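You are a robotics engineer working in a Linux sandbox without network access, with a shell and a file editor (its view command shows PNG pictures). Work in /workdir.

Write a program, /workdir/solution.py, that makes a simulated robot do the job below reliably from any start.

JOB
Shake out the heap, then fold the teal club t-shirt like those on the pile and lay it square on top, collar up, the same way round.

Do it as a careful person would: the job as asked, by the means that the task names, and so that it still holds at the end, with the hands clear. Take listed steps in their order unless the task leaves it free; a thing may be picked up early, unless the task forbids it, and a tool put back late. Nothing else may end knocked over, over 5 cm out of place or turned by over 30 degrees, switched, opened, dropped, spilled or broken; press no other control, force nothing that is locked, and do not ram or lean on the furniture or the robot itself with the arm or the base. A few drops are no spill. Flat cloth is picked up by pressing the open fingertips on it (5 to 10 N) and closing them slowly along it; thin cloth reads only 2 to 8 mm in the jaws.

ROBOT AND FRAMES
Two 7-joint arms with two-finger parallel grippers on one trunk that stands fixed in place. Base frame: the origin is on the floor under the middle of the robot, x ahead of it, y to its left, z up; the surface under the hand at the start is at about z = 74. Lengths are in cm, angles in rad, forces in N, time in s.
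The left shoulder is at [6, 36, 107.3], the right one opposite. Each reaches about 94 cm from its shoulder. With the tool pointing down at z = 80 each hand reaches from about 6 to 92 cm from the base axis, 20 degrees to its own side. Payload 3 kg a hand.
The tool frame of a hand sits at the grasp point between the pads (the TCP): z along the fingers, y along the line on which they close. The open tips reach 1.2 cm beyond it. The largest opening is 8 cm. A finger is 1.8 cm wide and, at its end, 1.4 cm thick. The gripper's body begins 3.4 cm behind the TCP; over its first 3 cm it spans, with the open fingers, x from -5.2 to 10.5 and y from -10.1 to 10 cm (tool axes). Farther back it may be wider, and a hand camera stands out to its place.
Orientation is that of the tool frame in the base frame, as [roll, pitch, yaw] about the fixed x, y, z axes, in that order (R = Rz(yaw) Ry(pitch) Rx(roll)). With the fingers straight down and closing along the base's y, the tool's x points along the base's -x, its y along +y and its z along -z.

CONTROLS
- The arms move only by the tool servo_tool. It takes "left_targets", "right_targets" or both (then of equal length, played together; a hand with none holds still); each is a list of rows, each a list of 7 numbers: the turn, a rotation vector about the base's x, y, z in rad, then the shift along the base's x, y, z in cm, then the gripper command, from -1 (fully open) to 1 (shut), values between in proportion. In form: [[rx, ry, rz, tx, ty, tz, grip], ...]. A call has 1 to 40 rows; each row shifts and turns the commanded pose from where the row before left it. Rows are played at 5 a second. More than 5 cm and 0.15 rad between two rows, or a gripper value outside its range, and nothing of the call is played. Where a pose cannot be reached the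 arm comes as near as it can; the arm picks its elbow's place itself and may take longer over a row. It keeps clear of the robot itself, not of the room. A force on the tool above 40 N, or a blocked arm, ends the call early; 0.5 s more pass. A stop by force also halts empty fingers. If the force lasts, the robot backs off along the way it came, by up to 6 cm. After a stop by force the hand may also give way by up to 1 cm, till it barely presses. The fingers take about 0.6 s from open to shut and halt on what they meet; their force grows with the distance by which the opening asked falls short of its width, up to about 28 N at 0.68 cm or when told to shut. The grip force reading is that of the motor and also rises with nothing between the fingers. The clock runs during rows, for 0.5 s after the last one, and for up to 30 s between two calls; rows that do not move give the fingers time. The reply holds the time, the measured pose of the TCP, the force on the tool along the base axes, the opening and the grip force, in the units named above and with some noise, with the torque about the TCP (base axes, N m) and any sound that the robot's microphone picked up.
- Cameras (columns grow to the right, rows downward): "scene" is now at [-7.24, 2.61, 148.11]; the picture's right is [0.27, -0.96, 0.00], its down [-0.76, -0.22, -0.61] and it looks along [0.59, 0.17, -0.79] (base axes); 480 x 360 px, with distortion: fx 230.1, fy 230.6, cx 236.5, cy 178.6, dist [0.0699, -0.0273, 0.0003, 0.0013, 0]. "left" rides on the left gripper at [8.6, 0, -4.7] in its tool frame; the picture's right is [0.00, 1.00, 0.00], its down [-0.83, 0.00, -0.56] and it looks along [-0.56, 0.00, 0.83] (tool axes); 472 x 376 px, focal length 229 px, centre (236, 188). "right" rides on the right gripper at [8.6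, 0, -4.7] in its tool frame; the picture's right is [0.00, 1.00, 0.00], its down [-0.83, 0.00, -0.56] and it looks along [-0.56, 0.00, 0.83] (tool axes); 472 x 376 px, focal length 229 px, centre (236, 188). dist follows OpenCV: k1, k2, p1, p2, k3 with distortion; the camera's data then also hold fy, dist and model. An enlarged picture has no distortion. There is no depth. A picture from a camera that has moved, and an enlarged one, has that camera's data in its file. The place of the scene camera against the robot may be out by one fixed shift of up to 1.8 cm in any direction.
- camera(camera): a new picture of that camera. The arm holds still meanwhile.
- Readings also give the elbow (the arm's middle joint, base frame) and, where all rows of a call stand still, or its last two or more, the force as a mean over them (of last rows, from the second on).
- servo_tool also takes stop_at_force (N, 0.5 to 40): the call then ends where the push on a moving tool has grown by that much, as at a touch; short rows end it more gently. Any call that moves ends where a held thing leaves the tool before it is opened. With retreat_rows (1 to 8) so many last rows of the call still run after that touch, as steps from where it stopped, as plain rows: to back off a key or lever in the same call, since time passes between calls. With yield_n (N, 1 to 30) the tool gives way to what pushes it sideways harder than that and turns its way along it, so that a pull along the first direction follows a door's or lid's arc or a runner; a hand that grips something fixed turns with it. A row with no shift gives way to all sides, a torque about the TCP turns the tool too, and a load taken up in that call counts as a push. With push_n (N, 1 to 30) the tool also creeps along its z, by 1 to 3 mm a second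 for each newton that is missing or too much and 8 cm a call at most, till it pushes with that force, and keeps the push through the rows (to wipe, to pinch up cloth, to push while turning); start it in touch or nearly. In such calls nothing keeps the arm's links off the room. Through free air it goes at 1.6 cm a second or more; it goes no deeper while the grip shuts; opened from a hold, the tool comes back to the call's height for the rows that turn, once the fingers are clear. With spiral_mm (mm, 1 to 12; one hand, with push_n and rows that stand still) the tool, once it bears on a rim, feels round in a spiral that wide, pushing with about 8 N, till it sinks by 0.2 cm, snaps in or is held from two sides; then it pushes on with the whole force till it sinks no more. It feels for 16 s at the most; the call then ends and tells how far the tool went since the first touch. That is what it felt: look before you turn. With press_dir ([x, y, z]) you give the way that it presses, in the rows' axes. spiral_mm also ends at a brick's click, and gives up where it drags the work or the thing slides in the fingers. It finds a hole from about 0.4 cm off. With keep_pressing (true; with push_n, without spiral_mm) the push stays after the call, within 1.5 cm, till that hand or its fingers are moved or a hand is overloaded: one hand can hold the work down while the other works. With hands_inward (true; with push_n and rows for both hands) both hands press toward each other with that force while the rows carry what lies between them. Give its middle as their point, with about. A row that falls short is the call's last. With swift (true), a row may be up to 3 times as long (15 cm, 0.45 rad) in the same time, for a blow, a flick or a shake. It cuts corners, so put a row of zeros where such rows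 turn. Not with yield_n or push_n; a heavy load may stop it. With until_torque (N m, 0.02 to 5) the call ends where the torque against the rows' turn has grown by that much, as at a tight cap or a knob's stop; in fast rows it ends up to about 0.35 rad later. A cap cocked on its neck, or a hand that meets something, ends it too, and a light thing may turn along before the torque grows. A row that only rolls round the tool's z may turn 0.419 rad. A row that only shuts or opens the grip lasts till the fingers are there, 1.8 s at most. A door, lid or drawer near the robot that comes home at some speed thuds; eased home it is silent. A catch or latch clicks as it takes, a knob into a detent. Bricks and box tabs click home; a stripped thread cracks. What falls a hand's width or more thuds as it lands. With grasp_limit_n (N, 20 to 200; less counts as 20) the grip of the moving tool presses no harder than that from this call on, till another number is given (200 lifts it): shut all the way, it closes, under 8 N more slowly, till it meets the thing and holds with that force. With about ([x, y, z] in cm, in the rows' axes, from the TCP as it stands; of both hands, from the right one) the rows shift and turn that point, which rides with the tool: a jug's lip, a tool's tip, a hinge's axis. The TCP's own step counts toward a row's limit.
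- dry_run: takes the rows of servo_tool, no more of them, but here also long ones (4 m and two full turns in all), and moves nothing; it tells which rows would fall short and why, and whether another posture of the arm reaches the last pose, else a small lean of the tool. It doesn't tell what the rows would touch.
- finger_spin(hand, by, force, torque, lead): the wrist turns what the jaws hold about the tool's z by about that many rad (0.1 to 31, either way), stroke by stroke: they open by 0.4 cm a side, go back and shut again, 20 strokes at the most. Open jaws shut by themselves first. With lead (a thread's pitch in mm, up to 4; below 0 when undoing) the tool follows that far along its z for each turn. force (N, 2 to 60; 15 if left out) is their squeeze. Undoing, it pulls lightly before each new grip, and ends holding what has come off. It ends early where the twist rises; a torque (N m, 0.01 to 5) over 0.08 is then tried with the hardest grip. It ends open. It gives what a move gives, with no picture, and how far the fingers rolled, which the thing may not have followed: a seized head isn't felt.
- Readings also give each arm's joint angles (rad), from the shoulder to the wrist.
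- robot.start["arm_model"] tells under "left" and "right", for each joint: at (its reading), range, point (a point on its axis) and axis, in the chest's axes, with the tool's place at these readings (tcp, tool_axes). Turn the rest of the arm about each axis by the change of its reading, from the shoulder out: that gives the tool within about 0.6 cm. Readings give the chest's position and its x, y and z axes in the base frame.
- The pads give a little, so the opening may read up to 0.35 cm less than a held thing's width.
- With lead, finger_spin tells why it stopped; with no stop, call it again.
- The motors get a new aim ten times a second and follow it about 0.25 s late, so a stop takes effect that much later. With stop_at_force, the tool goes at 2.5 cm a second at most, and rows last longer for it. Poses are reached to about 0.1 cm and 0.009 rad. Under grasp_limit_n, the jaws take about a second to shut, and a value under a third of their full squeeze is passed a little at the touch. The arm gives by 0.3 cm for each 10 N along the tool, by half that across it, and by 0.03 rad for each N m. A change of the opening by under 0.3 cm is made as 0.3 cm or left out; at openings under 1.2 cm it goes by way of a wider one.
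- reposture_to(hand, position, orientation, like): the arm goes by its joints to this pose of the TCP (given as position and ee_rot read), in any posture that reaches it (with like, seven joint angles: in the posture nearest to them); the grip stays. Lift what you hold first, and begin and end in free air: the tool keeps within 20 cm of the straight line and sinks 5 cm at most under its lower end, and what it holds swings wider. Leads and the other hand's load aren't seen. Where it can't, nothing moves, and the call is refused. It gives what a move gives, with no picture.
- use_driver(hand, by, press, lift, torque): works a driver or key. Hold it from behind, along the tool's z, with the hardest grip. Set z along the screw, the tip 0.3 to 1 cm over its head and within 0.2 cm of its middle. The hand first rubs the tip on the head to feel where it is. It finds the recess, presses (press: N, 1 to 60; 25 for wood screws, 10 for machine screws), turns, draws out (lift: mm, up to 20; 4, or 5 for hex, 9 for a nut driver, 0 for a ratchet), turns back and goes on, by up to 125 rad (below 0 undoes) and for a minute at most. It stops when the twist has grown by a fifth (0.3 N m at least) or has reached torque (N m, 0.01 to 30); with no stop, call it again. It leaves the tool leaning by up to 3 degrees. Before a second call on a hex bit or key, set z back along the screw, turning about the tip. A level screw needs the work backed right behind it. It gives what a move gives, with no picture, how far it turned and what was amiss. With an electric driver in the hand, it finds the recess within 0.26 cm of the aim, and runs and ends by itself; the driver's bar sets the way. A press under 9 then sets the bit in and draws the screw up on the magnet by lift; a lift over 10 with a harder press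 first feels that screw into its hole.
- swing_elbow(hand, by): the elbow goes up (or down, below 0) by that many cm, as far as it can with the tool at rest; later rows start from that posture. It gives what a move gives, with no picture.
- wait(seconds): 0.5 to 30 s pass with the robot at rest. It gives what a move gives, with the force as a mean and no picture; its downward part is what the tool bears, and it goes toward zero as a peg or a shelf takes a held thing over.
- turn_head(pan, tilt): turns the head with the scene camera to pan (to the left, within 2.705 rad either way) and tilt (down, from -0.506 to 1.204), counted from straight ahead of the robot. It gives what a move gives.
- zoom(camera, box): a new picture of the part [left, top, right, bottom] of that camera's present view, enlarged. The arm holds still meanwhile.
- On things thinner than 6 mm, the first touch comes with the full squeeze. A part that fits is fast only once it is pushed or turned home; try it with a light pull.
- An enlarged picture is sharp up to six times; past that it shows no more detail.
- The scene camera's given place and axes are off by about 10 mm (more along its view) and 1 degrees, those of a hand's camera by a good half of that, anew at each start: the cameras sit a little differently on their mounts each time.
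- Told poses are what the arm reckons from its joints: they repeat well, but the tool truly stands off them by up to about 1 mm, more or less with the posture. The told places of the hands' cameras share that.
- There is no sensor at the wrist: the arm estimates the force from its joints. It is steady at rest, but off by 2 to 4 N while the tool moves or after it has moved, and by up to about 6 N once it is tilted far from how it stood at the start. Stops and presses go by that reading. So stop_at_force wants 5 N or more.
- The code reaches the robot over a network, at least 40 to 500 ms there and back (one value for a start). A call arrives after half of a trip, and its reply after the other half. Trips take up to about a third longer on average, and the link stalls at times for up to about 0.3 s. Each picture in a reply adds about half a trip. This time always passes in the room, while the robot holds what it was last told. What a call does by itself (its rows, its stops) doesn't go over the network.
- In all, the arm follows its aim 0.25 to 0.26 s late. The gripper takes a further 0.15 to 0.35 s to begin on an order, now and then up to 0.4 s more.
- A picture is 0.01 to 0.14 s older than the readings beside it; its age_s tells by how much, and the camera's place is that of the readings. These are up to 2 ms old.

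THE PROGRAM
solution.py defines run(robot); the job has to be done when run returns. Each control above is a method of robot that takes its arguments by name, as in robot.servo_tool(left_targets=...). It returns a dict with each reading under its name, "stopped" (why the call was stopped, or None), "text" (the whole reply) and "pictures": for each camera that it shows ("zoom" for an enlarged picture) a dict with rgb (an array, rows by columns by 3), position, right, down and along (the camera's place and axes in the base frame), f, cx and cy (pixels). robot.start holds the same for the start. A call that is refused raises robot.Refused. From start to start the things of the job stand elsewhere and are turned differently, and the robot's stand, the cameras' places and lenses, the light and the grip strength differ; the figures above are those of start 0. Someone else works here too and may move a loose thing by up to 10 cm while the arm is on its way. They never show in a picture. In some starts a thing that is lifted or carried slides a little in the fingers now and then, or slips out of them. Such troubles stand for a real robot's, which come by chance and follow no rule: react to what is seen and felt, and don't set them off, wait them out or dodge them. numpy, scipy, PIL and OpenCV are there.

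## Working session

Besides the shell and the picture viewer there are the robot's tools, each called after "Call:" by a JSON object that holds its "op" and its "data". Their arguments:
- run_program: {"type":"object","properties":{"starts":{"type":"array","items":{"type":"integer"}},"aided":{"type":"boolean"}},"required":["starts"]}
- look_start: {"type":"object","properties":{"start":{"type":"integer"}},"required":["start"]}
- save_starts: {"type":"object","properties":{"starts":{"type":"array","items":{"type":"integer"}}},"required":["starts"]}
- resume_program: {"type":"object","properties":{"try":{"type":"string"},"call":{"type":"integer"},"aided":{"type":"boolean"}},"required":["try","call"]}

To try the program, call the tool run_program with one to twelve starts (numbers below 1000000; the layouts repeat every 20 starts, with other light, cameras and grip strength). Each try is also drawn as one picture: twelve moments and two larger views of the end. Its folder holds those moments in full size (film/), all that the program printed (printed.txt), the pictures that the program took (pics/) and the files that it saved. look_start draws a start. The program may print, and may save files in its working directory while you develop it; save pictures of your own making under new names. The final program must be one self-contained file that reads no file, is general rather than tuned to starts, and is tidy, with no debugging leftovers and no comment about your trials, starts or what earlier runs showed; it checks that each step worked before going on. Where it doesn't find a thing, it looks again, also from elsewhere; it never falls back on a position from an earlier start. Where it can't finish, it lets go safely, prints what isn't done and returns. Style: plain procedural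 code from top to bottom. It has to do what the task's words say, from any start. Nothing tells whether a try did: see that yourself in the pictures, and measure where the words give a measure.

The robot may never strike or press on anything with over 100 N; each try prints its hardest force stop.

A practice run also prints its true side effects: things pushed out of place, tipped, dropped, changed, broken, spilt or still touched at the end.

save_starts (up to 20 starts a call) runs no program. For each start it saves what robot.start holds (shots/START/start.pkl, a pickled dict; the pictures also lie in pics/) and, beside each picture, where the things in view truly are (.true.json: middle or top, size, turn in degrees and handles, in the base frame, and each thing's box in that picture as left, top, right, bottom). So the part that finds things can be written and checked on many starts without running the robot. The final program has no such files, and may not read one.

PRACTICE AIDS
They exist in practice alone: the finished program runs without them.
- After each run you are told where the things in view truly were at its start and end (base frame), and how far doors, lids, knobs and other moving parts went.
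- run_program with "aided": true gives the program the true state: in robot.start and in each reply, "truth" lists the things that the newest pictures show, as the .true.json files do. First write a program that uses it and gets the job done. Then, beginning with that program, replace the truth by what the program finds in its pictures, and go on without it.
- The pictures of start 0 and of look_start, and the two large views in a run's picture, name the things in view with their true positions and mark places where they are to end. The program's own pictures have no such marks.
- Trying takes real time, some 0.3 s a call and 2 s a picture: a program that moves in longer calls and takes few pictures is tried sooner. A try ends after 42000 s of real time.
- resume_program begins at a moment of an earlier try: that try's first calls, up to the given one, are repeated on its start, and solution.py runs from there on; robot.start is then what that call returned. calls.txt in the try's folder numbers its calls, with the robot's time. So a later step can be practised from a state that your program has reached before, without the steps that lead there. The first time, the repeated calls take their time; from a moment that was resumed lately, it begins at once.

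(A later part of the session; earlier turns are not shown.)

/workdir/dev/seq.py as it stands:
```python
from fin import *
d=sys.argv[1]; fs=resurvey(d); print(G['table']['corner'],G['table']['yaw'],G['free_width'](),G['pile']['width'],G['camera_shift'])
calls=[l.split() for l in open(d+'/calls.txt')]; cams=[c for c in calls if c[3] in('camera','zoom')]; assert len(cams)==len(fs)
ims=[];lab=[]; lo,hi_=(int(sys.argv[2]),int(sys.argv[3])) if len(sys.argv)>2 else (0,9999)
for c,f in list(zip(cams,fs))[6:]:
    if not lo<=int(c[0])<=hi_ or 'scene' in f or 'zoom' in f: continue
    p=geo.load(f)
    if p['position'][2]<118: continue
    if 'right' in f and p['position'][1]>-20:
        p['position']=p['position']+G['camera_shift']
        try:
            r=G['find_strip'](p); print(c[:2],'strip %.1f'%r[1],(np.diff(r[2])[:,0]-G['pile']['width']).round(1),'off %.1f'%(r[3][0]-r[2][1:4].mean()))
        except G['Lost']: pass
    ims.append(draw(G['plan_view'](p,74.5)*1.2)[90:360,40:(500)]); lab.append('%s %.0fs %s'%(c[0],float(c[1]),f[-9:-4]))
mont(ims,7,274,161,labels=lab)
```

Call:
{"op": "run_program", "data": {"starts": [45,49,50,52,53,54,55,56,57,58,59,69], "aided": true}}

```text
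start 45: the program ran to its end; ended at 263 s after 103 calls; force stops 0; side effects: none; picture: runs/034_start45/film.png
truly, at the start (base frame, cm): teal club t-shirt middle [46.7, 7.0, 78.4], its own corners (two of the hem, then the upper outer ends) [[56.0, 8.0, 74.3], [45.7, 5.2, 74.2], [54.4, 19.7, 75.2], [53.7, 1.2, 74.1]], the middle of its top edge [35.7, 9.9, 74.4], 12% lying open; folded club t-shirt middle [47.6, -34.3, 76.9], turned -88.0 degrees; folded club t-shirt middle [48.4, -34.7, 74.9], turned -90.0 degrees; yellow cloth middle [75.1, -36.5, 76.6], its own corners [[72.8, -36.6, 74.1], [78.6, -46.7, 75.6], [81.2, -28.1, 76.0], [76.5, -22.7, 74.2]], 21% lying open
truly, at the end (base frame, cm): teal club t-shirt middle [47.0, -33.3, 79.3], its own corners (two of the hem, then the upper outer ends) [[60.6, -27.2, 78.8], [61.6, -40.6, 78.1], [55.7, -33.6, 79.9], [54.6, -32.6, 79.5]], the middle of its top edge [64.0, -30.7, 78.1], 28% lying open; folded club t-shirt middle [47.6, -34.3, 76.9], turned -88.0 degrees; folded club t-shirt middle [48.4, -34.7, 74.9], turned -90.0 degrees
PLACED print [ 1.  -0.7] 2 far 0.7 near -0.3 left [-0.1  0.9  1.4  1.5  1.7] right [-0.3 -0.5 -0.3 -0.3 -0.3] bulge 0.4 wide 1.4 t 262.9
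DONE
calls 103 sim 262.9 real 5374

start 49: the program ran to its end; ended at 806 s after 396 calls; force stops 0; side effects: club tee is still touched; picture: runs/034_start49/film.png
truly, at the start (base frame, cm): teal club t-shirt middle [48.5, -0.2, 78.4], its own corners (two of the hem, then the upper outer ends) [[57.9, -0.5, 74.3], [47.2, -1.9, 74.2], [57.9, 11.3, 75.2], [54.6, -6.9, 74.1]], the middle of its top edge [38.0, 4.2, 74.4], 12% lying open; folded club t-shirt middle [44.4, -34.1, 76.9], turned -95.0 degrees; folded club t-shirt middle [45.0, -34.5, 74.9], turned -96.0 degrees; yellow cloth middle [70.6, -47.2, 76.6], its own corners [[68.4, -47.0, 74.1], [72.7, -57.8, 75.6], [77.9, -39.7, 76.0], [74.0, -33.7, 74.2]], 21% lying open
truly, at the end (base frame, cm): teal club t-shirt middle [55.1, 25.3, 86.5], its own corners (two of the hem, then the upper outer ends) [[51.0, 26.7, 92.5], [54.8, 29.9, 116.9], [58.5, 16.2, 78.6], [62.7, 10.3, 74.4]], the middle of its top edge [44.7, 8.7, 76.0], 16% lying open; folded club t-shirt middle [44.4, -34.1, 76.9], turned -95.0 degrees; folded club t-shirt middle [45.0, -34.5, 74.9], turned -96.0 degrees
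LOST the sleeve could not be pinched t 118.9
LOST the sleeve could not be pinched t 237.4
PLACED print [0. 0.] -2 far 1.0 near 0.4 left [0.3 0.6 1.5 1.8 2.1] right [-0.  -0.1  0.1  0.3  0.2] bulge 0.3 wide 2.0 t 457.3
LOST the shirt sticks out from the pile t 457.3
calls 396 sim 806.3 real 13053

start 50: the program ran to its end; ended at 847 s after 347 calls; force stops 0; side effects: none; picture: runs/034_start50/film.png
truly, at the start (base frame, cm): teal club t-shirt middle [45.0, 5.9, 78.4], its own corners (two of the hem, then the upper outer ends) [[35.7, 6.0, 74.3], [46.3, 7.6, 74.2], [35.9, -5.8, 75.2], [38.7, 12.4, 74.1]], the middle of its top edge [55.6, 1.8, 74.4], 12% lying open
truly, at the end (base frame, cm): teal club t-shirt middle [41.6, -39.3, 79.5], its own corners (two of the hem, then the upper outer ends) [[52.4, -32.4, 79.0], [53.6, -47.5, 78.8], [49.5, -34.5, 82.0], [49.2, -39.4, 79.7]], the middle of its top edge [59.6, -41.4, 78.1], 28% lying open; folded club t-shirt middle [42.5, -40.0, 76.9], turned -94.0 degrees; folded club t-shirt middle [43.3, -40.4, 74.9], turned -96.0 degrees
LOST the sides are not folded evenly t 435.2
PLACED print [ 0.7 -2.3] 0 far 0.7 near -0.0 left [-0.1  0.   0.8  0.7 -0.2] right [ 0.1 -0.2 -0.2 -0.1 -0. ] bulge 0.6 wide 0.6 t 845.5
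DONE
calls 347 sim 845.5 real 13717

start 52: the program ran to its end; ended at 239 s after 103 calls; force stops 0; side effects: none; picture: runs/034_start52/film.png
truly, at the start (base frame, cm): teal club t-shirt middle [45.8, 9.4, 78.4], its own corners (two of the hem, then the upper outer ends) [[55.1, 10.7, 74.3], [44.8, 7.5, 74.2], [53.0, 22.4, 75.2], [53.0, 3.9, 74.1]], the middle of its top edge [34.7, 11.9, 74.4], 12% lying open; yellow cloth middle [75.8, -33.1, 76.6], its own corners [[73.6, -33.2, 74.1], [79.7, -43.1, 75.6], [81.6, -24.4, 76.0], [76.7, -19.2, 74.2]], 21% lying open
truly, at the end (base frame, cm): teal club t-shirt middle [47.0, -33.2, 79.3], its own corners (two of the hem, then the upper outer ends) [[60.4, -27.2, 79.1], [63.5, -42.1, 79.0], [56.6, -31.6, 80.1], [54.2, -32.6, 78.4]], the middle of its top edge [63.9, -30.8, 78.1], 28% lying open; folded club t-shirt middle [48.0, -33.5, 76.9], turned -85.0 degrees; folded club t-shirt middle [48.8, -33.8, 74.9], turned -87.0 degrees
PLACED print [ 0.3 -1. ] 1 far 0.3 near 0.4 left [-0.4  0.4  1.3  1.2  0.7] right [-0.9 -0.   0.5  0.5  0.3] bulge 0.5 wide 1.7 t 238.5
DONE
calls 103 sim 238.5 real 4905

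start 53: the program ran to its end; ended at 803 s after 347 calls; force stops 0; side effects: club tee is still touched; picture: runs/034_start53/film.png
truly, at the start (base frame, cm): teal club t-shirt middle [45.5, 7.5, 78.4], its own corners (two of the hem, then the upper outer ends) [[36.2, 6.9, 74.3], [46.6, 9.3, 74.2], [37.2, -4.9, 75.2], [38.8, 13.6, 74.1]], the middle of its top edge [56.4, 4.0, 74.4], 12% lying open
truly, at the end (base frame, cm): teal club t-shirt middle [56.6, 3.7, 116.2], its own corners (two of the hem, then the upper outer ends) [[55.2, 0.0, 162.1], [54.8, 11.3, 118.4], [48.3, 2.8, 84.6], [61.6, 0.6, 106.3]], the middle of its top edge [56.6, 1.4, 92.8], 7% lying open; folded club t-shirt middle [46.1, -38.5, 76.9], turned -91.0 degrees; folded club t-shirt middle [46.9, -38.9, 74.9], turned -92.0 degrees; yellow cloth middle [73.2, -41.8, 76.5], its own corners [[71.2, -41.9, 74.1], [76.2, -52.3, 75.9], [80.2, -33.9, 75.9], [75.6, -28.2, 74.2]], 21% lying open
PLACED print [0.5 0.5] 4 far 0.7 near 0.5 left [-0.2  1.   1.8  2.   2. ] right [ 0.  -0.5 -0.5  0.  -0.2] bulge 0.5 wide 2.0 t 276.1
LOST the shirt sticks out from the pile t 276.1
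LOST the shirt does not lie flat t 474.8
LOST the sides are not folded evenly t 692.5
calls 347 sim 803.4 real 12718

start 54: the program ran to its end; ended at 295 s after 105 calls; force stops 1, the hardest at 40 N; side effects: none; picture: runs/034_start54/film.png
truly, at the start (base frame, cm): teal club t-shirt middle [45.8, 8.8, 78.4], its own corners (two of the hem, then the upper outer ends) [[55.1, 10.0, 74.3], [44.8, 7.0, 74.2], [53.3, 21.7, 75.2], [52.9, 3.2, 74.1]], the middle of its top edge [34.7, 11.5, 74.4], 12% lying open; yellow cloth middle [75.1, -34.1, 76.6], its own corners [[72.9, -34.3, 74.1], [78.8, -44.2, 75.6], [81.1, -25.6, 76.0], [76.3, -20.3, 74.2]], 21% lying open; folded club t-shirt middle [47.5, -32.5, 76.9], turned -87.0 degrees; folded club t-shirt middle [48.4, -32.9, 74.9], turned -88.0 degrees
truly, at the end (base frame, cm): teal club t-shirt middle [46.7, -31.8, 79.5], its own corners (two of the hem, then the upper outer ends) [[60.1, -28.1, 78.9], [61.0, -40.0, 78.1], [55.5, -27.1, 81.5], [54.9, -34.2, 78.5]], the middle of its top edge [64.2, -29.6, 78.2], 26% lying open; folded club t-shirt middle [47.5, -32.5, 76.9], turned -87.0 degrees; folded club t-shirt middle [48.4, -32.9, 74.9], turned -88.0 degrees
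PLACED print [1.  0.3] 1 far 0.4 near 0.1 left [-0.1 -0.  -0.  -0.1 -0.4] right [-1.1 -1.2 -0.7 -0.2 -0.2] bulge 0.3 wide -0.5 t 293.1
DONE
calls 105 sim 293.1 real 5567

start 55: the program ran to its end; ended at 355 s after 159 calls; force stops 0; side effects: none; picture: runs/034_start55/film.png
truly, at the start (base frame, cm): teal club t-shirt middle [45.0, 9.4, 78.4], its own corners (two of the hem, then the upper outer ends) [[35.7, 9.0, 74.3], [46.2, 11.2, 74.2], [36.6, -2.8, 75.2], [38.4, 15.6, 74.1]], the middle of its top edge [55.9, 5.9, 74.4], 12% lying open; folded club t-shirt middle [45.2, -36.5, 76.9], turned -91.0 degrees; folded club t-shirt middle [46.0, -36.9, 74.9], turned -93.0 degrees
truly, at the end (base frame, cm): teal club t-shirt middle [44.0, -36.6, 79.4], its own corners (two of the hem, then the upper outer ends) [[58.2, -33.8, 79.6], [56.8, -43.5, 80.8], [52.0, -34.9, 81.1], [53.0, -37.4, 79.2]], the middle of its top edge [60.8, -35.9, 78.1], 27% lying open; folded club t-shirt middle [45.2, -36.5, 76.9], turned -91.0 degrees; folded club t-shirt middle [46.0, -36.9, 74.9], turned -93.0 degrees
PLACED print [-0.2  0.8] -1 far 0.1 near 0.8 left [-0.7 -0.3  0.8  0.7  1. ] right [-0.3  0.1  0.7  1.1  1.1] bulge 0.4 wide 2.0 t 354.1
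DONE
calls 159 sim 354.1 real 6856

start 56: the program ran to its end; ended at 279 s after 122 calls; force stops 0; side effects: none; picture: runs/034_start56/film.png
truly, at the start (base frame, cm): teal club t-shirt middle [46.2, 7.0, 78.4], its own corners (two of the hem, then the upper outer ends) [[36.9, 6.4, 74.3], [47.3, 8.8, 74.2], [37.9, -5.3, 75.2], [39.5, 13.1, 74.1]], the middle of its top edge [57.1, 3.6, 74.4], 12% lying open; yellow cloth middle [74.2, -42.3, 76.6], its own corners [[72.0, -42.3, 74.1], [77.3, -52.7, 75.6], [80.7, -34.2, 76.0], [76.3, -28.6, 74.2]], 21% lying open
truly, at the end (base frame, cm): teal club t-shirt middle [46.1, -38.9, 79.4], its own corners (two of the hem, then the upper outer ends) [[57.0, -35.4, 79.6], [60.6, -45.2, 78.1], [53.7, -34.6, 81.8], [55.4, -37.9, 79.6]], the middle of its top edge [64.2, -40.5, 78.1], 28% lying open; folded club t-shirt middle [46.8, -38.9, 76.9], turned -91.0 degrees; folded club t-shirt middle [47.7, -39.4, 74.9], turned -92.0 degrees
PLACED print [ 0.7 -1.8] -2 far 1.5 near 0.0 left [-0.5 -0.5  0.2  0.2  0.2] right [-0.7 -0.2  0.5  1.   1. ] bulge 0.3 wide 1.2 t 278.3
DONE
calls 122 sim 278.3 real 5779

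start 57: the program ran to its end; ended at 282 s after 105 calls; force stops 0; side effects: none; picture: runs/034_start57/film.png
truly, at the start (base frame, cm): teal club t-shirt middle [44.6, 8.6, 78.4], its own corners (two of the hem, then the upper outer ends) [[53.9, 9.7, 74.3], [43.6, 6.7, 74.2], [52.0, 21.4, 75.2], [51.7, 2.9, 74.1]], the middle of its top edge [33.5, 11.2, 74.4], 12% lying open; yellow cloth middle [73.9, -34.4, 76.6], its own corners [[71.6, -34.5, 74.1], [77.6, -44.5, 75.6], [79.8, -25.9, 76.0], [75.0, -20.5, 74.2]], 21% lying open; folded club t-shirt middle [46.3, -32.8, 76.9], turned -87.0 degrees; folded club t-shirt middle [47.2, -33.2, 74.9], turned -88.0 degrees
truly, at the end (base frame, cm): teal club t-shirt middle [45.5, -32.6, 79.5], its own corners (two of the hem, then the upper outer ends) [[58.0, -27.6, 78.1], [61.1, -39.9, 78.2], [53.8, -32.4, 80.1], [53.9, -31.3, 80.1]], the middle of its top edge [62.9, -30.8, 78.1], 29% lying open; folded club t-shirt middle [46.3, -32.8, 76.9], turned -87.0 degrees; folded club t-shirt middle [47.2, -33.2, 74.9], turned -88.0 degrees
PLACED print [ 0.8 -1.5] 1 far 0.4 near 0.2 left [-0.4  0.3  0.9  1.3  1.1] right [-0.2  0.   0.2  0.3  0.2] bulge 0.3 wide 1.5 t 281.3
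DONE
calls 105 sim 281.3 real 5620

start 58: the program ran to its end; ended at 365 s after 153 calls; force stops 0; side effects: none; picture: runs/034_start58/film.png
truly, at the start (base frame, cm): teal club t-shirt middle [47.1, 4.3, 78.4], its own corners (two of the hem, then the upper outer ends) [[56.5, 4.9, 74.3], [46.0, 2.5, 74.2], [55.4, 16.6, 75.2], [53.8, -1.8, 74.1]], the middle of its top edge [36.2, 7.7, 74.4], 12% lying open; yellow cloth middle [73.4, -40.5, 76.6], its own corners [[71.2, -40.5, 74.1], [76.4, -50.9, 75.6], [79.9, -32.4, 76.0], [75.5, -26.8, 74.2]], 21% lying open; folded club t-shirt middle [46.0, -37.0, 76.9], turned -91.0 degrees; folded club t-shirt middle [46.8, -37.5, 74.9], turned -92.0 degrees
truly, at the end (base frame, cm): teal club t-shirt middle [44.6, -36.7, 79.4], its own corners (two of the hem, then the upper outer ends) [[58.6, -35.1, 78.9], [55.0, -47.4, 79.6], [54.7, -35.7, 80.5], [53.0, -40.4, 78.4]], the middle of its top edge [62.6, -34.7, 78.1], 28% lying open; folded club t-shirt middle [46.0, -37.0, 76.9], turned -91.0 degrees; folded club t-shirt middle [46.8, -37.5, 74.9], turned -92.0 degrees
PLACED print [-0.4  2. ] 3 far -0.0 near 0.8 left [-0.9 -0.4  0.4  0.6  0.9] right [-0.9 -0.4  0.4  0.6  0.6] bulge 0.3 wide 1.2 t 364.3
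DONE
calls 153 sim 364.3 real 7088

start 59: the program ran to its end; ended at 254 s after 104 calls; force stops 0; side effects: none; picture: runs/034_start59/film.png
truly, at the start (base frame, cm): teal club t-shirt middle [45.7, 4.6, 78.4], its own corners (two of the hem, then the upper outer ends) [[55.1, 5.2, 74.3], [44.6, 2.8, 74.2], [54.0, 16.9, 75.2], [52.5, -1.5, 74.1]], the middle of its top edge [34.8, 7.9, 74.4], 12% lying open; yellow cloth middle [72.4, -40.1, 76.6], its own corners [[70.2, -40.1, 74.1], [75.5, -50.4, 75.6], [78.9, -31.9, 76.0], [74.4, -26.3, 74.2]], 21% lying open; folded club t-shirt middle [45.0, -36.8, 76.9], turned -90.0 degrees; folded club t-shirt middle [45.8, -37.2, 74.9], turned -92.0 degrees
truly, at the end (base frame, cm): teal club t-shirt middle [44.1, -36.4, 79.5], its own corners (two of the hem, then the upper outer ends) [[56.2, -31.3, 78.8], [59.8, -41.3, 78.1], [51.4, -31.1, 82.0], [51.3, -37.1, 79.3]], the middle of its top edge [61.7, -36.8, 78.1], 28% lying open; folded club t-shirt middle [45.0, -36.8, 76.9], turned -90.0 degrees; folded club t-shirt middle [45.8, -37.2, 74.9], turned -92.0 degrees
PLACED print [ 0.8 -1.8] 0 far 0.7 near 0.0 left [-0.3 -0.   0.5  0.5 -0. ] right [-0.2  0.   0.3  0.3  0.3] bulge 0.4 wide 0.8 t 253.6
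DONE
calls 104 sim 253.6 real 5250

start 69: the program ran to its end; ended at 271 s after 103 calls; force stops 0; side effects: none; picture: runs/034_start69/film.png
truly, at the start (base frame, cm): teal club t-shirt middle [48.5, -0.2, 78.4], its own corners (two of the hem, then the upper outer ends) [[57.9, -0.5, 74.3], [47.2, -1.9, 74.2], [57.9, 11.3, 75.2], [54.6, -6.9, 74.1]], the middle of its top edge [38.0, 4.2, 74.4], 12% lying open; folded club t-shirt middle [44.4, -34.1, 76.9], turned -95.0 degrees; folded club t-shirt middle [45.0, -34.4, 74.9], turned -96.0 degrees
truly, at the end (base frame, cm): teal club t-shirt middle [43.1, -34.1, 79.3], its own corners (two of the hem, then the upper outer ends) [[54.6, -30.2, 78.5], [54.9, -40.2, 78.3], [50.7, -29.6, 81.4], [50.3, -29.1, 79.6]], the middle of its top edge [60.9, -36.8, 78.1], 28% lying open; folded club t-shirt middle [44.4, -34.2, 76.9], turned -95.0 degrees; folded club t-shirt middle [45.0, -34.4, 74.9], turned -96.0 degrees
PLACED print [ 0.7 -1.8] -2 far 1.3 near 0.3 left [-0.1 -0.1  0.1  0.1 -0.6] right [-0.7 -0.1  0.6  0.7  0.8] bulge 0.4 wide 0.8 t 269.5
DONE
calls 103 sim 269.5 real 5470
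```

```bash
cd /workdir && cp dev/final_030.py solution.py && python3 dev/story.py runs/034_start{49,50,53,54,55,56,58} | cut -c1-330; python3 dev/tab.py runs/034_start* | cut -c1-130; python3 dev/seq.py runs/034_start49; cp m0.png m1.png;  python3 dev/seq.py runs/034_start53
```

```text
== runs/034_start49
   STOP[13] in row 17 (right hand): the force on the tool changed by as m hangR 39 h1:18 ke_tip:0.49 hangL 76 s1:1 ke_tip:0.9 span74.5 <s1:1 h1:2> far38/30 diag[50] 0.74/15.8
   86s corner:0.0 corner:0.0 [70]LOST the sleeve could not be pinched t 118.9
   middle:0.8 hangR 45 h0:9 ke_tip:0.49 hangL 77 s1:2 ke_tip:0.41 span79.5 <s1:2 h1:2> far41/28 diag[111] 0.7/9.7
   203s corner:0.0 corner:0.0 [132]LOST the sleeve could not be pinched t 237.4
   middle:0.73 hangR 46 h0:9 ke_tip:0.5 hangL 77 s1:2 ke_tip:0.29 span80.6 <s1:2 h1:2> far42/28 diag[173] 0.57/7.9
   322s oulder:0.38 span63.4 <s0:14 h1:2> FLAT[185] 0.47 0.28 p0 layers:0.36,0.32 FLAT[195] 0.37 0.37 p112 layers:0.35,0.35 strip layers:0.84,0.77 PLACED [223]LOST the shirt sticks out from the pile t 457.3
   m_pile:0.29 hangR 77 nk:19 ke_tip:0.48 hangL 68 h0:17 ke_tip:0.71 span74.7 <h0:19 nk:16> far24/28 diag[266] 1.17/32.3
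   554s corner:0.62 hangL 70 h1:13 ke_tip:0.9 span67.0 <h1:15 nk:1> far37/16 diag[294] 0.88/24.1
   608s corner:0.34 hangL 75 h0:19 ke_tip:0.62 span71.8 <h0:21 nk:5> far32/27 diag[322] 1.29/7.3
   664s corner:0.29 hangL 75 h1:16 ke_tip:0.64 span72.4 <h1:16 nk:3> far39/15 diag[350] 0.86/24.4
   718s corner:0.35 hangL 72 h0:13 ke_tip:0.64 span70.7 <h0:13 nk:8> far37/15 diag[378] 0.79/23.1
   771s corner:0.32 hangL 74 h1:9
== runs/034_start50
   STOP[13] in row 19 (right hand): the force on the tool changed by as m hangR 42 h1:18 ke_tip:0.52 hangL 77 s1:9 ke_tip:0.33 span76.2 <s1:13 h1:4> far32/25 diag[50] 1.12/14.6
   108s corner:0.44 hangL 71 s1:5 ke_tip:0.3 span73.6 <s1:3 h1:6> far22/29 diag[78] 1.36/31.2
   171s corner:0.41 hangL 77 s1:7 ke_tip:0.52 span72.7 <s1:6 h1:4> far36/23 diag[106] 0.85/10.9
   234s corner:0.37 hangL 77 s0:4 ke_tip:0.48 span75.1 <s0:4 h0:4> far41/27 diag[135] 0.34/12.2
   297s oulder:0.41 span59.4 <s1:16 h0:4> FLAT[147] 0.63 0.27 p104 layers:0.37,0.41 FLAT[158] 0.28 0.1 p0 layers:0.37,0.41 FLAT[168] 0.43 0.08 p100 layers:0.33,0.33 strip [184]LOST the sides are not folded evenly t 435.2
   middle:0.48 hangR 42 h1:32 ke_tip:0.67 hangL 66 nk:7 ke_tip:0.74 span66.9 <nk:11 h0:3> far27/32 diag[226] 1.45/31.0
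   527s corner:0.22 hangL 77 h1:6 ke_tip:0.41 span72.9 <h1:7 s1:3> far43/33 diag[256] 1.57/20.6
   589s corner:0.33 hangL 77 s0:4 ke_tip:0.48 span73.2 <s0:4 h0:4> far37/31 diag[284] 0.32/17.9
   645s oulder:0.37 span58.1 <s1:15 h0:4> FLAT[296] 0.59 0.3 p107 layers:0.41,0.44 FLAT[306] 0.21 0.12 p0 layers:0.41,0.33 FLAT[317] 0.51 0.09 p98 layers:0.37,0.33 strip layers:0.67,0.78 PLACED DONE
== runs/034_start53
   STOP[13] in row 22 (right hand): the force on the tool changed by as m hangR 44 h1:27 ke_tip:0.8 hangL 70 s0:3 ke_tip:0.42 span79.0 <s0:3 h0:2> far41/24 diag[50] 0.33/8.0
   108s oulder:0.38 span61.2 <s1:15 h0:2> FLAT[62] 0.53 0.11 p110 layers:0.42,0.38 FLAT[72] 0.24 0.06 p0 layers:0.42,0.42 FLAT[83] 0.35 0.05 p113 layers:0.38,0.38 strip layers:0.84,0.84 PLACED [111]LOST the shirt sticks out from the pile t 276.1
   m_pile:0.27 hangR 77 nk:19 ke_tip:0.42 hangL 71 h0:16 ke_tip:0.76 span72.0 <h0:18 s0:16> far23/32 diag[154] 1.5/30.0
   378s corner:0.42 hangL 69 s1:2 ke_tip:0.65 span73.6 <s1:2 h1:1> far41/27 diag[183] 0.41/10.3
   441s oulder:0.42 span59.9 <s0:16 h1:2> FLAT[195] 0.57 1.45 p0 [195]LOST the shirt does not lie flat t 474.8
   middle:0.57 hangR 56 s0:17 ke_tip:0.65 hangL 77 h1:2 ke_tip:0.42 span78.0 <h1:2 s1:2> far39/30 diag[237] 1.5/24.3
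   568s corner:0.38 hangL 77 s0:3 ke_tip:0.42 span77.2 <s0:3 h0:3> far38/26 diag[266] 0.42/9.8
   629s oulder:0.42 span60.3 <s1:16 h0:3> FLAT[278] 0.62 0.07 p109 layers:0.34,0.38 strip [294]LOST the sides are not folded evenly t 692.5
   middle:0.76 hangR 46 h0:24 ke_tip:0.42 hangL 76 nk:5 ke_tip:0.46 span73.9 <nk:7 h1:2> far32/21 diag[336] 1.37/23.9
   782s corner:0.34
== runs/034_start54
   STOP[13] in row 19 (right hand): the force on the tool passed its limi hangR 47 h0:28 ke_tip:0.41 hangL 77 s1:2 ke_tip:0.52 span77.3 <s1:2 h1:3> far41/29 diag[50] 0.3/11.0
   114s STOP[54] in row 7 (left hand): the held thing left the tool; the comma oulder:0.41 span59.8 span60.4 <s0:17 h1:3> FLAT[64] 0.51 0.16 p0 layers:0.33,0.37 FLAT[75] 0.28 0.1 p109 layers:0.41,0.78 strip layers:0.74,0.52 PLACED DONE
== runs/034_start55
   STOP[13] in row 26 (right hand): the force on the tool changed by as m hangR 38 h1:21 ke_tip:0.77 hangL 59 nk:2 ke_tip:0.49 span63.9 <nk:3 h1:12> far28/40 diag[50] 0.94/36.5
   109s corner:0.36 hangL 77 h0:2 ke_tip:0.49 span75.1 <h0:2 s0:3> far36/16 diag[79] 1.51/29.2
   165s corner:0.35 hangL 71 s1:2 ke_tip:0.39 span68.7 <s1:2 h1:3> far47/27 diag[107] 0.44/13.2
   215s oulder:0.36 span57.0 <s0:15 h1:3> FLAT[119] 0.46 0.11 p0 layers:0.36,0.41 FLAT[129] 0.36 0.1 p118 layers:0.33,0.36 strip layers:0.68,0.76 PLACED DONE
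== runs/034_start56
   STOP[13] in row 16 (right hand): the force on the tool changed by as m hangR 39 h1:20 ke_tip:0.77 hangL 63 s0:2 ke_tip:0.44 span74.4 <s0:3 h0:2> far29/32 diag[50] 1.24/24.1
   101s STOP[58] in row 7 (left hand): the held thing left the tool; the comma corner:0.71 hangL 77 s0:2 ke_tip:0.34 span72.8 <s0:2 h0:2> far42/25 diag[79] 0.39/8.1
   161s oulder:0.34 span61.0 <s1:16 h0:2> FLAT[91] 0.31 0.07 p96 layers:0.34,0.42 strip STOP[112] in row 7 (right hand): the held thing left the tool; the comm layers:0.49,0.58 PLACED DONE
== runs/034_start58
   STOP[13] in row 17 (right hand): the force on the tool changed by as m hangR 42 h0:27 ke_tip:0.7 hangL 57 h0:3 ke_tip:0.64 span56.6 <s1:4 s0:2> far18/44 diag[50] 1.19/34.2
   102s corner:0.77 hangL 74 h1:13 ke_tip:0.51 span68.6 <h1:12 nk:2> far30/15 diag[78] 1.38/33.5
   157s corner:0.33 hangL 77 s0:2 ke_tip:0.42 span77.1 <s0:2 h0:4> far44/23 diag[106] 0.4/8.5
   217s oulder:0.33 span60.9 span62.4 <s1:16 h0:4> FLAT[119] 0.61 0.06 p112 layers:0.37,0.4 strip layers:0.81,0.44 layers:0.81,0.66 PLACED DONE
runs/034_start45 free 74.3
    63 span 58.2 tuck 0.5 flat ue 0.41 le 0.14 twist +7.8 area 2937 
    74 span 58.1 tuck 0.7 flat ue 0.31 le 0.09 twist +2.8 area 2875 print 98 mean 2.5 far 9.8
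    90    STRIP 69.3 [-1.7 -1.2 -1.5 -1.4 -1.3 -1.3 -1.2] off 1.2 print to far 12.1 near 14.4
    103       COLLAR -0.1
runs/034_start49 free 68.1
    186 span 56.9 tuck 1.9 flat ue 0.47 le 0.28 twist +5.6 area 3097 
    196 span 57.4 tuck 1.4 flat ue 0.37 le 0.37 twist +2.8 area 3032 print 112 mean -0.2 far 7.6
    212    STRIP 67.9 [-1.2 -1.  -0.7 -0.2  0.1  0.3  0.4] off -0.4 print to far 14.1 near 13.4
runs/034_start50 free 74.1
    148 span 56.2 tuck 3.1 flat ue 0.63 le 0.27 twist +17.7 area 2483 print 104 mean 0.9 far 7.9
    159 span 57.7 tuck 1.0 flat ue 0.28 le 0.10 twist +4.8 area 2808 
    169 span 57.0 tuck 1.7 flat ue 0.43 le 0.08 twist +4.1 area 2803 print 100 mean 2.5 far 9.8
    185    STRIP 68.5 [-1.3 -0.7 -0.4  0.2  0.4  0.6  0.4] off 3.0 print to far 10.8 near 16.7
    297 span 56.8 tuck 2.1 flat ue 0.59 le 0.30 twist +16.0 area 2555 print 107 mean 0.9 far 8.3
    307 span 57.1 tuck 1.7 flat ue 0.21 le 0.12 twist +1.8 area 2742 
    318 span 56.6 tuck 2.1 flat ue 0.51 le 0.09 twist +4.4 area 2682 print 98 mean 3.9 far 11.0
    334    STRIP 69.8 [-2.4 -1.4 -0.8 -0.7 -0.5 -0.5 -0.9] off 2.1 print to far 11.3 near 15.5
    347       COLLAR 1.9
runs/034_start52 free 76.8
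    63 span 57.5 tuck 1.3 flat ue 0.55 le 0.10 twist +9.0 area 2750 
    74 span 58.8 tuck -0.1 flat ue 0.28 le 0.08 twist +5.7 area 2884 print 102 mean 2.2 far 9.1
    90    STRIP 69.7 [-1.7 -1.5 -1.8 -1.6 -1.3 -1.3 -1.5] off 1.4 print to far 11.6 near 14.5
    103       COLLAR 0.6
runs/034_start53 free 76.1
    63 span 58.6 tuck 0.3 flat ue 0.53 le 0.11 twist +16.0 area 2918 print 110 mean -0.5 far 7.1
    73 span 59.4 tuck -0.7 flat ue 0.24 le 0.06 twist +4.5 area 3100 
    84 span 58.4 tuck 0.5 flat ue 0.35 le 0.05 twist +2.0 area 3077 print 113 mean 1.1 far 9.0
    100    STRIP 69.9 [-2.3 -2.  -1.9 -1.9 -1.8 -1.8 -2.3] off 0.4 print to far 12.4 near 13.2
    196 span 42.9 tuck 16.4 flat ue 0.57 le 1.45 twist +34.8 area 2302 
    201 span 48.2 tuck 13.8 flat ue 0.56 le 1.27 twist +56.4 area 2303 
    202 span 44.4 tuck 15.5 flat ue 0.57 le 1.45 twist +41.0 area 2303 
    279 span 58.6 tuck 0.5 flat ue 0.62 le 0.07 twist +14.4 area 2787 print 109 mean -0.7 far 6.9
    295    STRIP 70.1 [-2.3 -3.2 -4.1 -4.7 -4.7 -4.2 -4.2] off -1.2 print to far 13.0 near 10.5
runs/034_start54 free 77.2
    65 span 58.5 tuck 0.3 flat ue 0.51 le 0.16 twist +5.4 area 3005 
    76 span 59.1 tuck -0.4 flat ue 0.28 le 0.10 twist +5.1 area 3007 print 109 mean 0.4 far 8.0
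    92    STRIP 69.3 [-1.9 -1.6 -1.8 -1.4 -1.5 -1.7 -1.6] off 0.2 print to far 12.8 near 13.2
    105       COLLAR 0.2
runs/034_start55 free 77.7
    120 span 59.9 tuck -1.0 flat ue 0.46 le 0.11 twist +14.4 area 2970 
    130 span 60.7 tuck -1.9 flat ue 0.36 le 0.10 twist +2.0 area 3287 print 118 mean -1.0 far 7.0
    146    STRIP 70.4 [-1.7 -2.  -2.2 -2.5 -2.7 -2.7 -3. ] off -1.2 print to far 14.0 near 11.5
    159       COLLAR 0.5
runs/034_start56 free 76.0
    92 span 58.7 tuck 0.0 flat ue 0.31 le 0.07 twist +11.1 area 2870 print 96 mean 1.3 far 8.7
    108    STRIP 69.0 [-1.9 -2.  -2.2 -2.6 -2.4 -1.8 -1.8] off 1.0 print to far 11.6 near 13.6
    122       COLLAR 2.1
runs/034_start57 free 74.8
    64 span 57.0 tuck 1.7 flat ue 0.45 le 0.41 twist +5.9 area 2927 
    75 span 58.2 tuck 0.5 flat ue 0.29 le 0.21 twist +6.2 area 2836 print 109 mean 1.7 far 9.0
    91    STRIP 69.5 [-1.1 -0.9 -1.5 -2.1 -2.2 -2.1 -1.7] off 1.3 print to far 11.9 near 14.5
    105       COLLAR 0.9
runs/034_start58 free 75.8
    120 span 58.7 tuck 0.2 flat ue 0.61 le 0.06 twist +12.2 area 2880 print 112 mean -0.5 far 7.0
    136    STRIP 70.0 [-1.8 -2.9 -3.3 -3.7 -3.2 -2.6 -1.7] off -1.1 print to far 13.4 near 11.1
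    153       COLLAR -1.9
runs/034_start59 free 76.6
    63 span 55.1 tuck 3.6 flat ue 0.47 le 0.09 twist +4.6 area 2681 
    73 span 56.7 tuck 2.1 flat ue 0.33 le 0.08 twist +4.3 area 2789 print 102 mean 3.0 far 10.3
    90    STRIP 70.1 [-1.4 -0.5 -0.8 -0.7 -0.8 -1.1 -1.2] off 1.6 print to far 11.9 near 15.2
    104       COLLAR 0.6
runs/034_start69 free 69.4
    63 span 57.6 tuck 1.2 flat ue 0.52 le 0.07 twist +3.5 area 2751 
    74 span 58.7 tuck 0.0 flat ue 0.26 le 0.25 twist +7.5 area 2924 print 109 mean 1.0 far 8.7
    90    STRIP 68.3 [-1.1 -1.1 -1.1 -1.4 -1.1 -1.  -1.1] off 1.1 print to far 12.3 near 14.5
    103       COLLAR 1.5
[35.10682529 49.93904464] -5.7112134598707485 68.0849147054255 28.106962203979492 [ 0.83715283 -0.56107052  0.85      ]
['212', '419.7'] strip 67.9 [-1.2 -1.  -0.7 -0.2  0.1  0.3  0.4] off -0.4
[29.58640208 52.01889559] -1.2670357971646098 76.13072044822493 27.5 [ 0.625 -0.25   0.45 ]
['100', '236.4'] strip 69.9 [-2.3 -2.  -1.9 -1.9 -1.8 -1.8 -2.3] off 0.4
['295', '692.7'] strip 70.1 [-2.3 -3.2 -4.1 -4.7 -4.7 -4.2 -4.2] off -1.2
```

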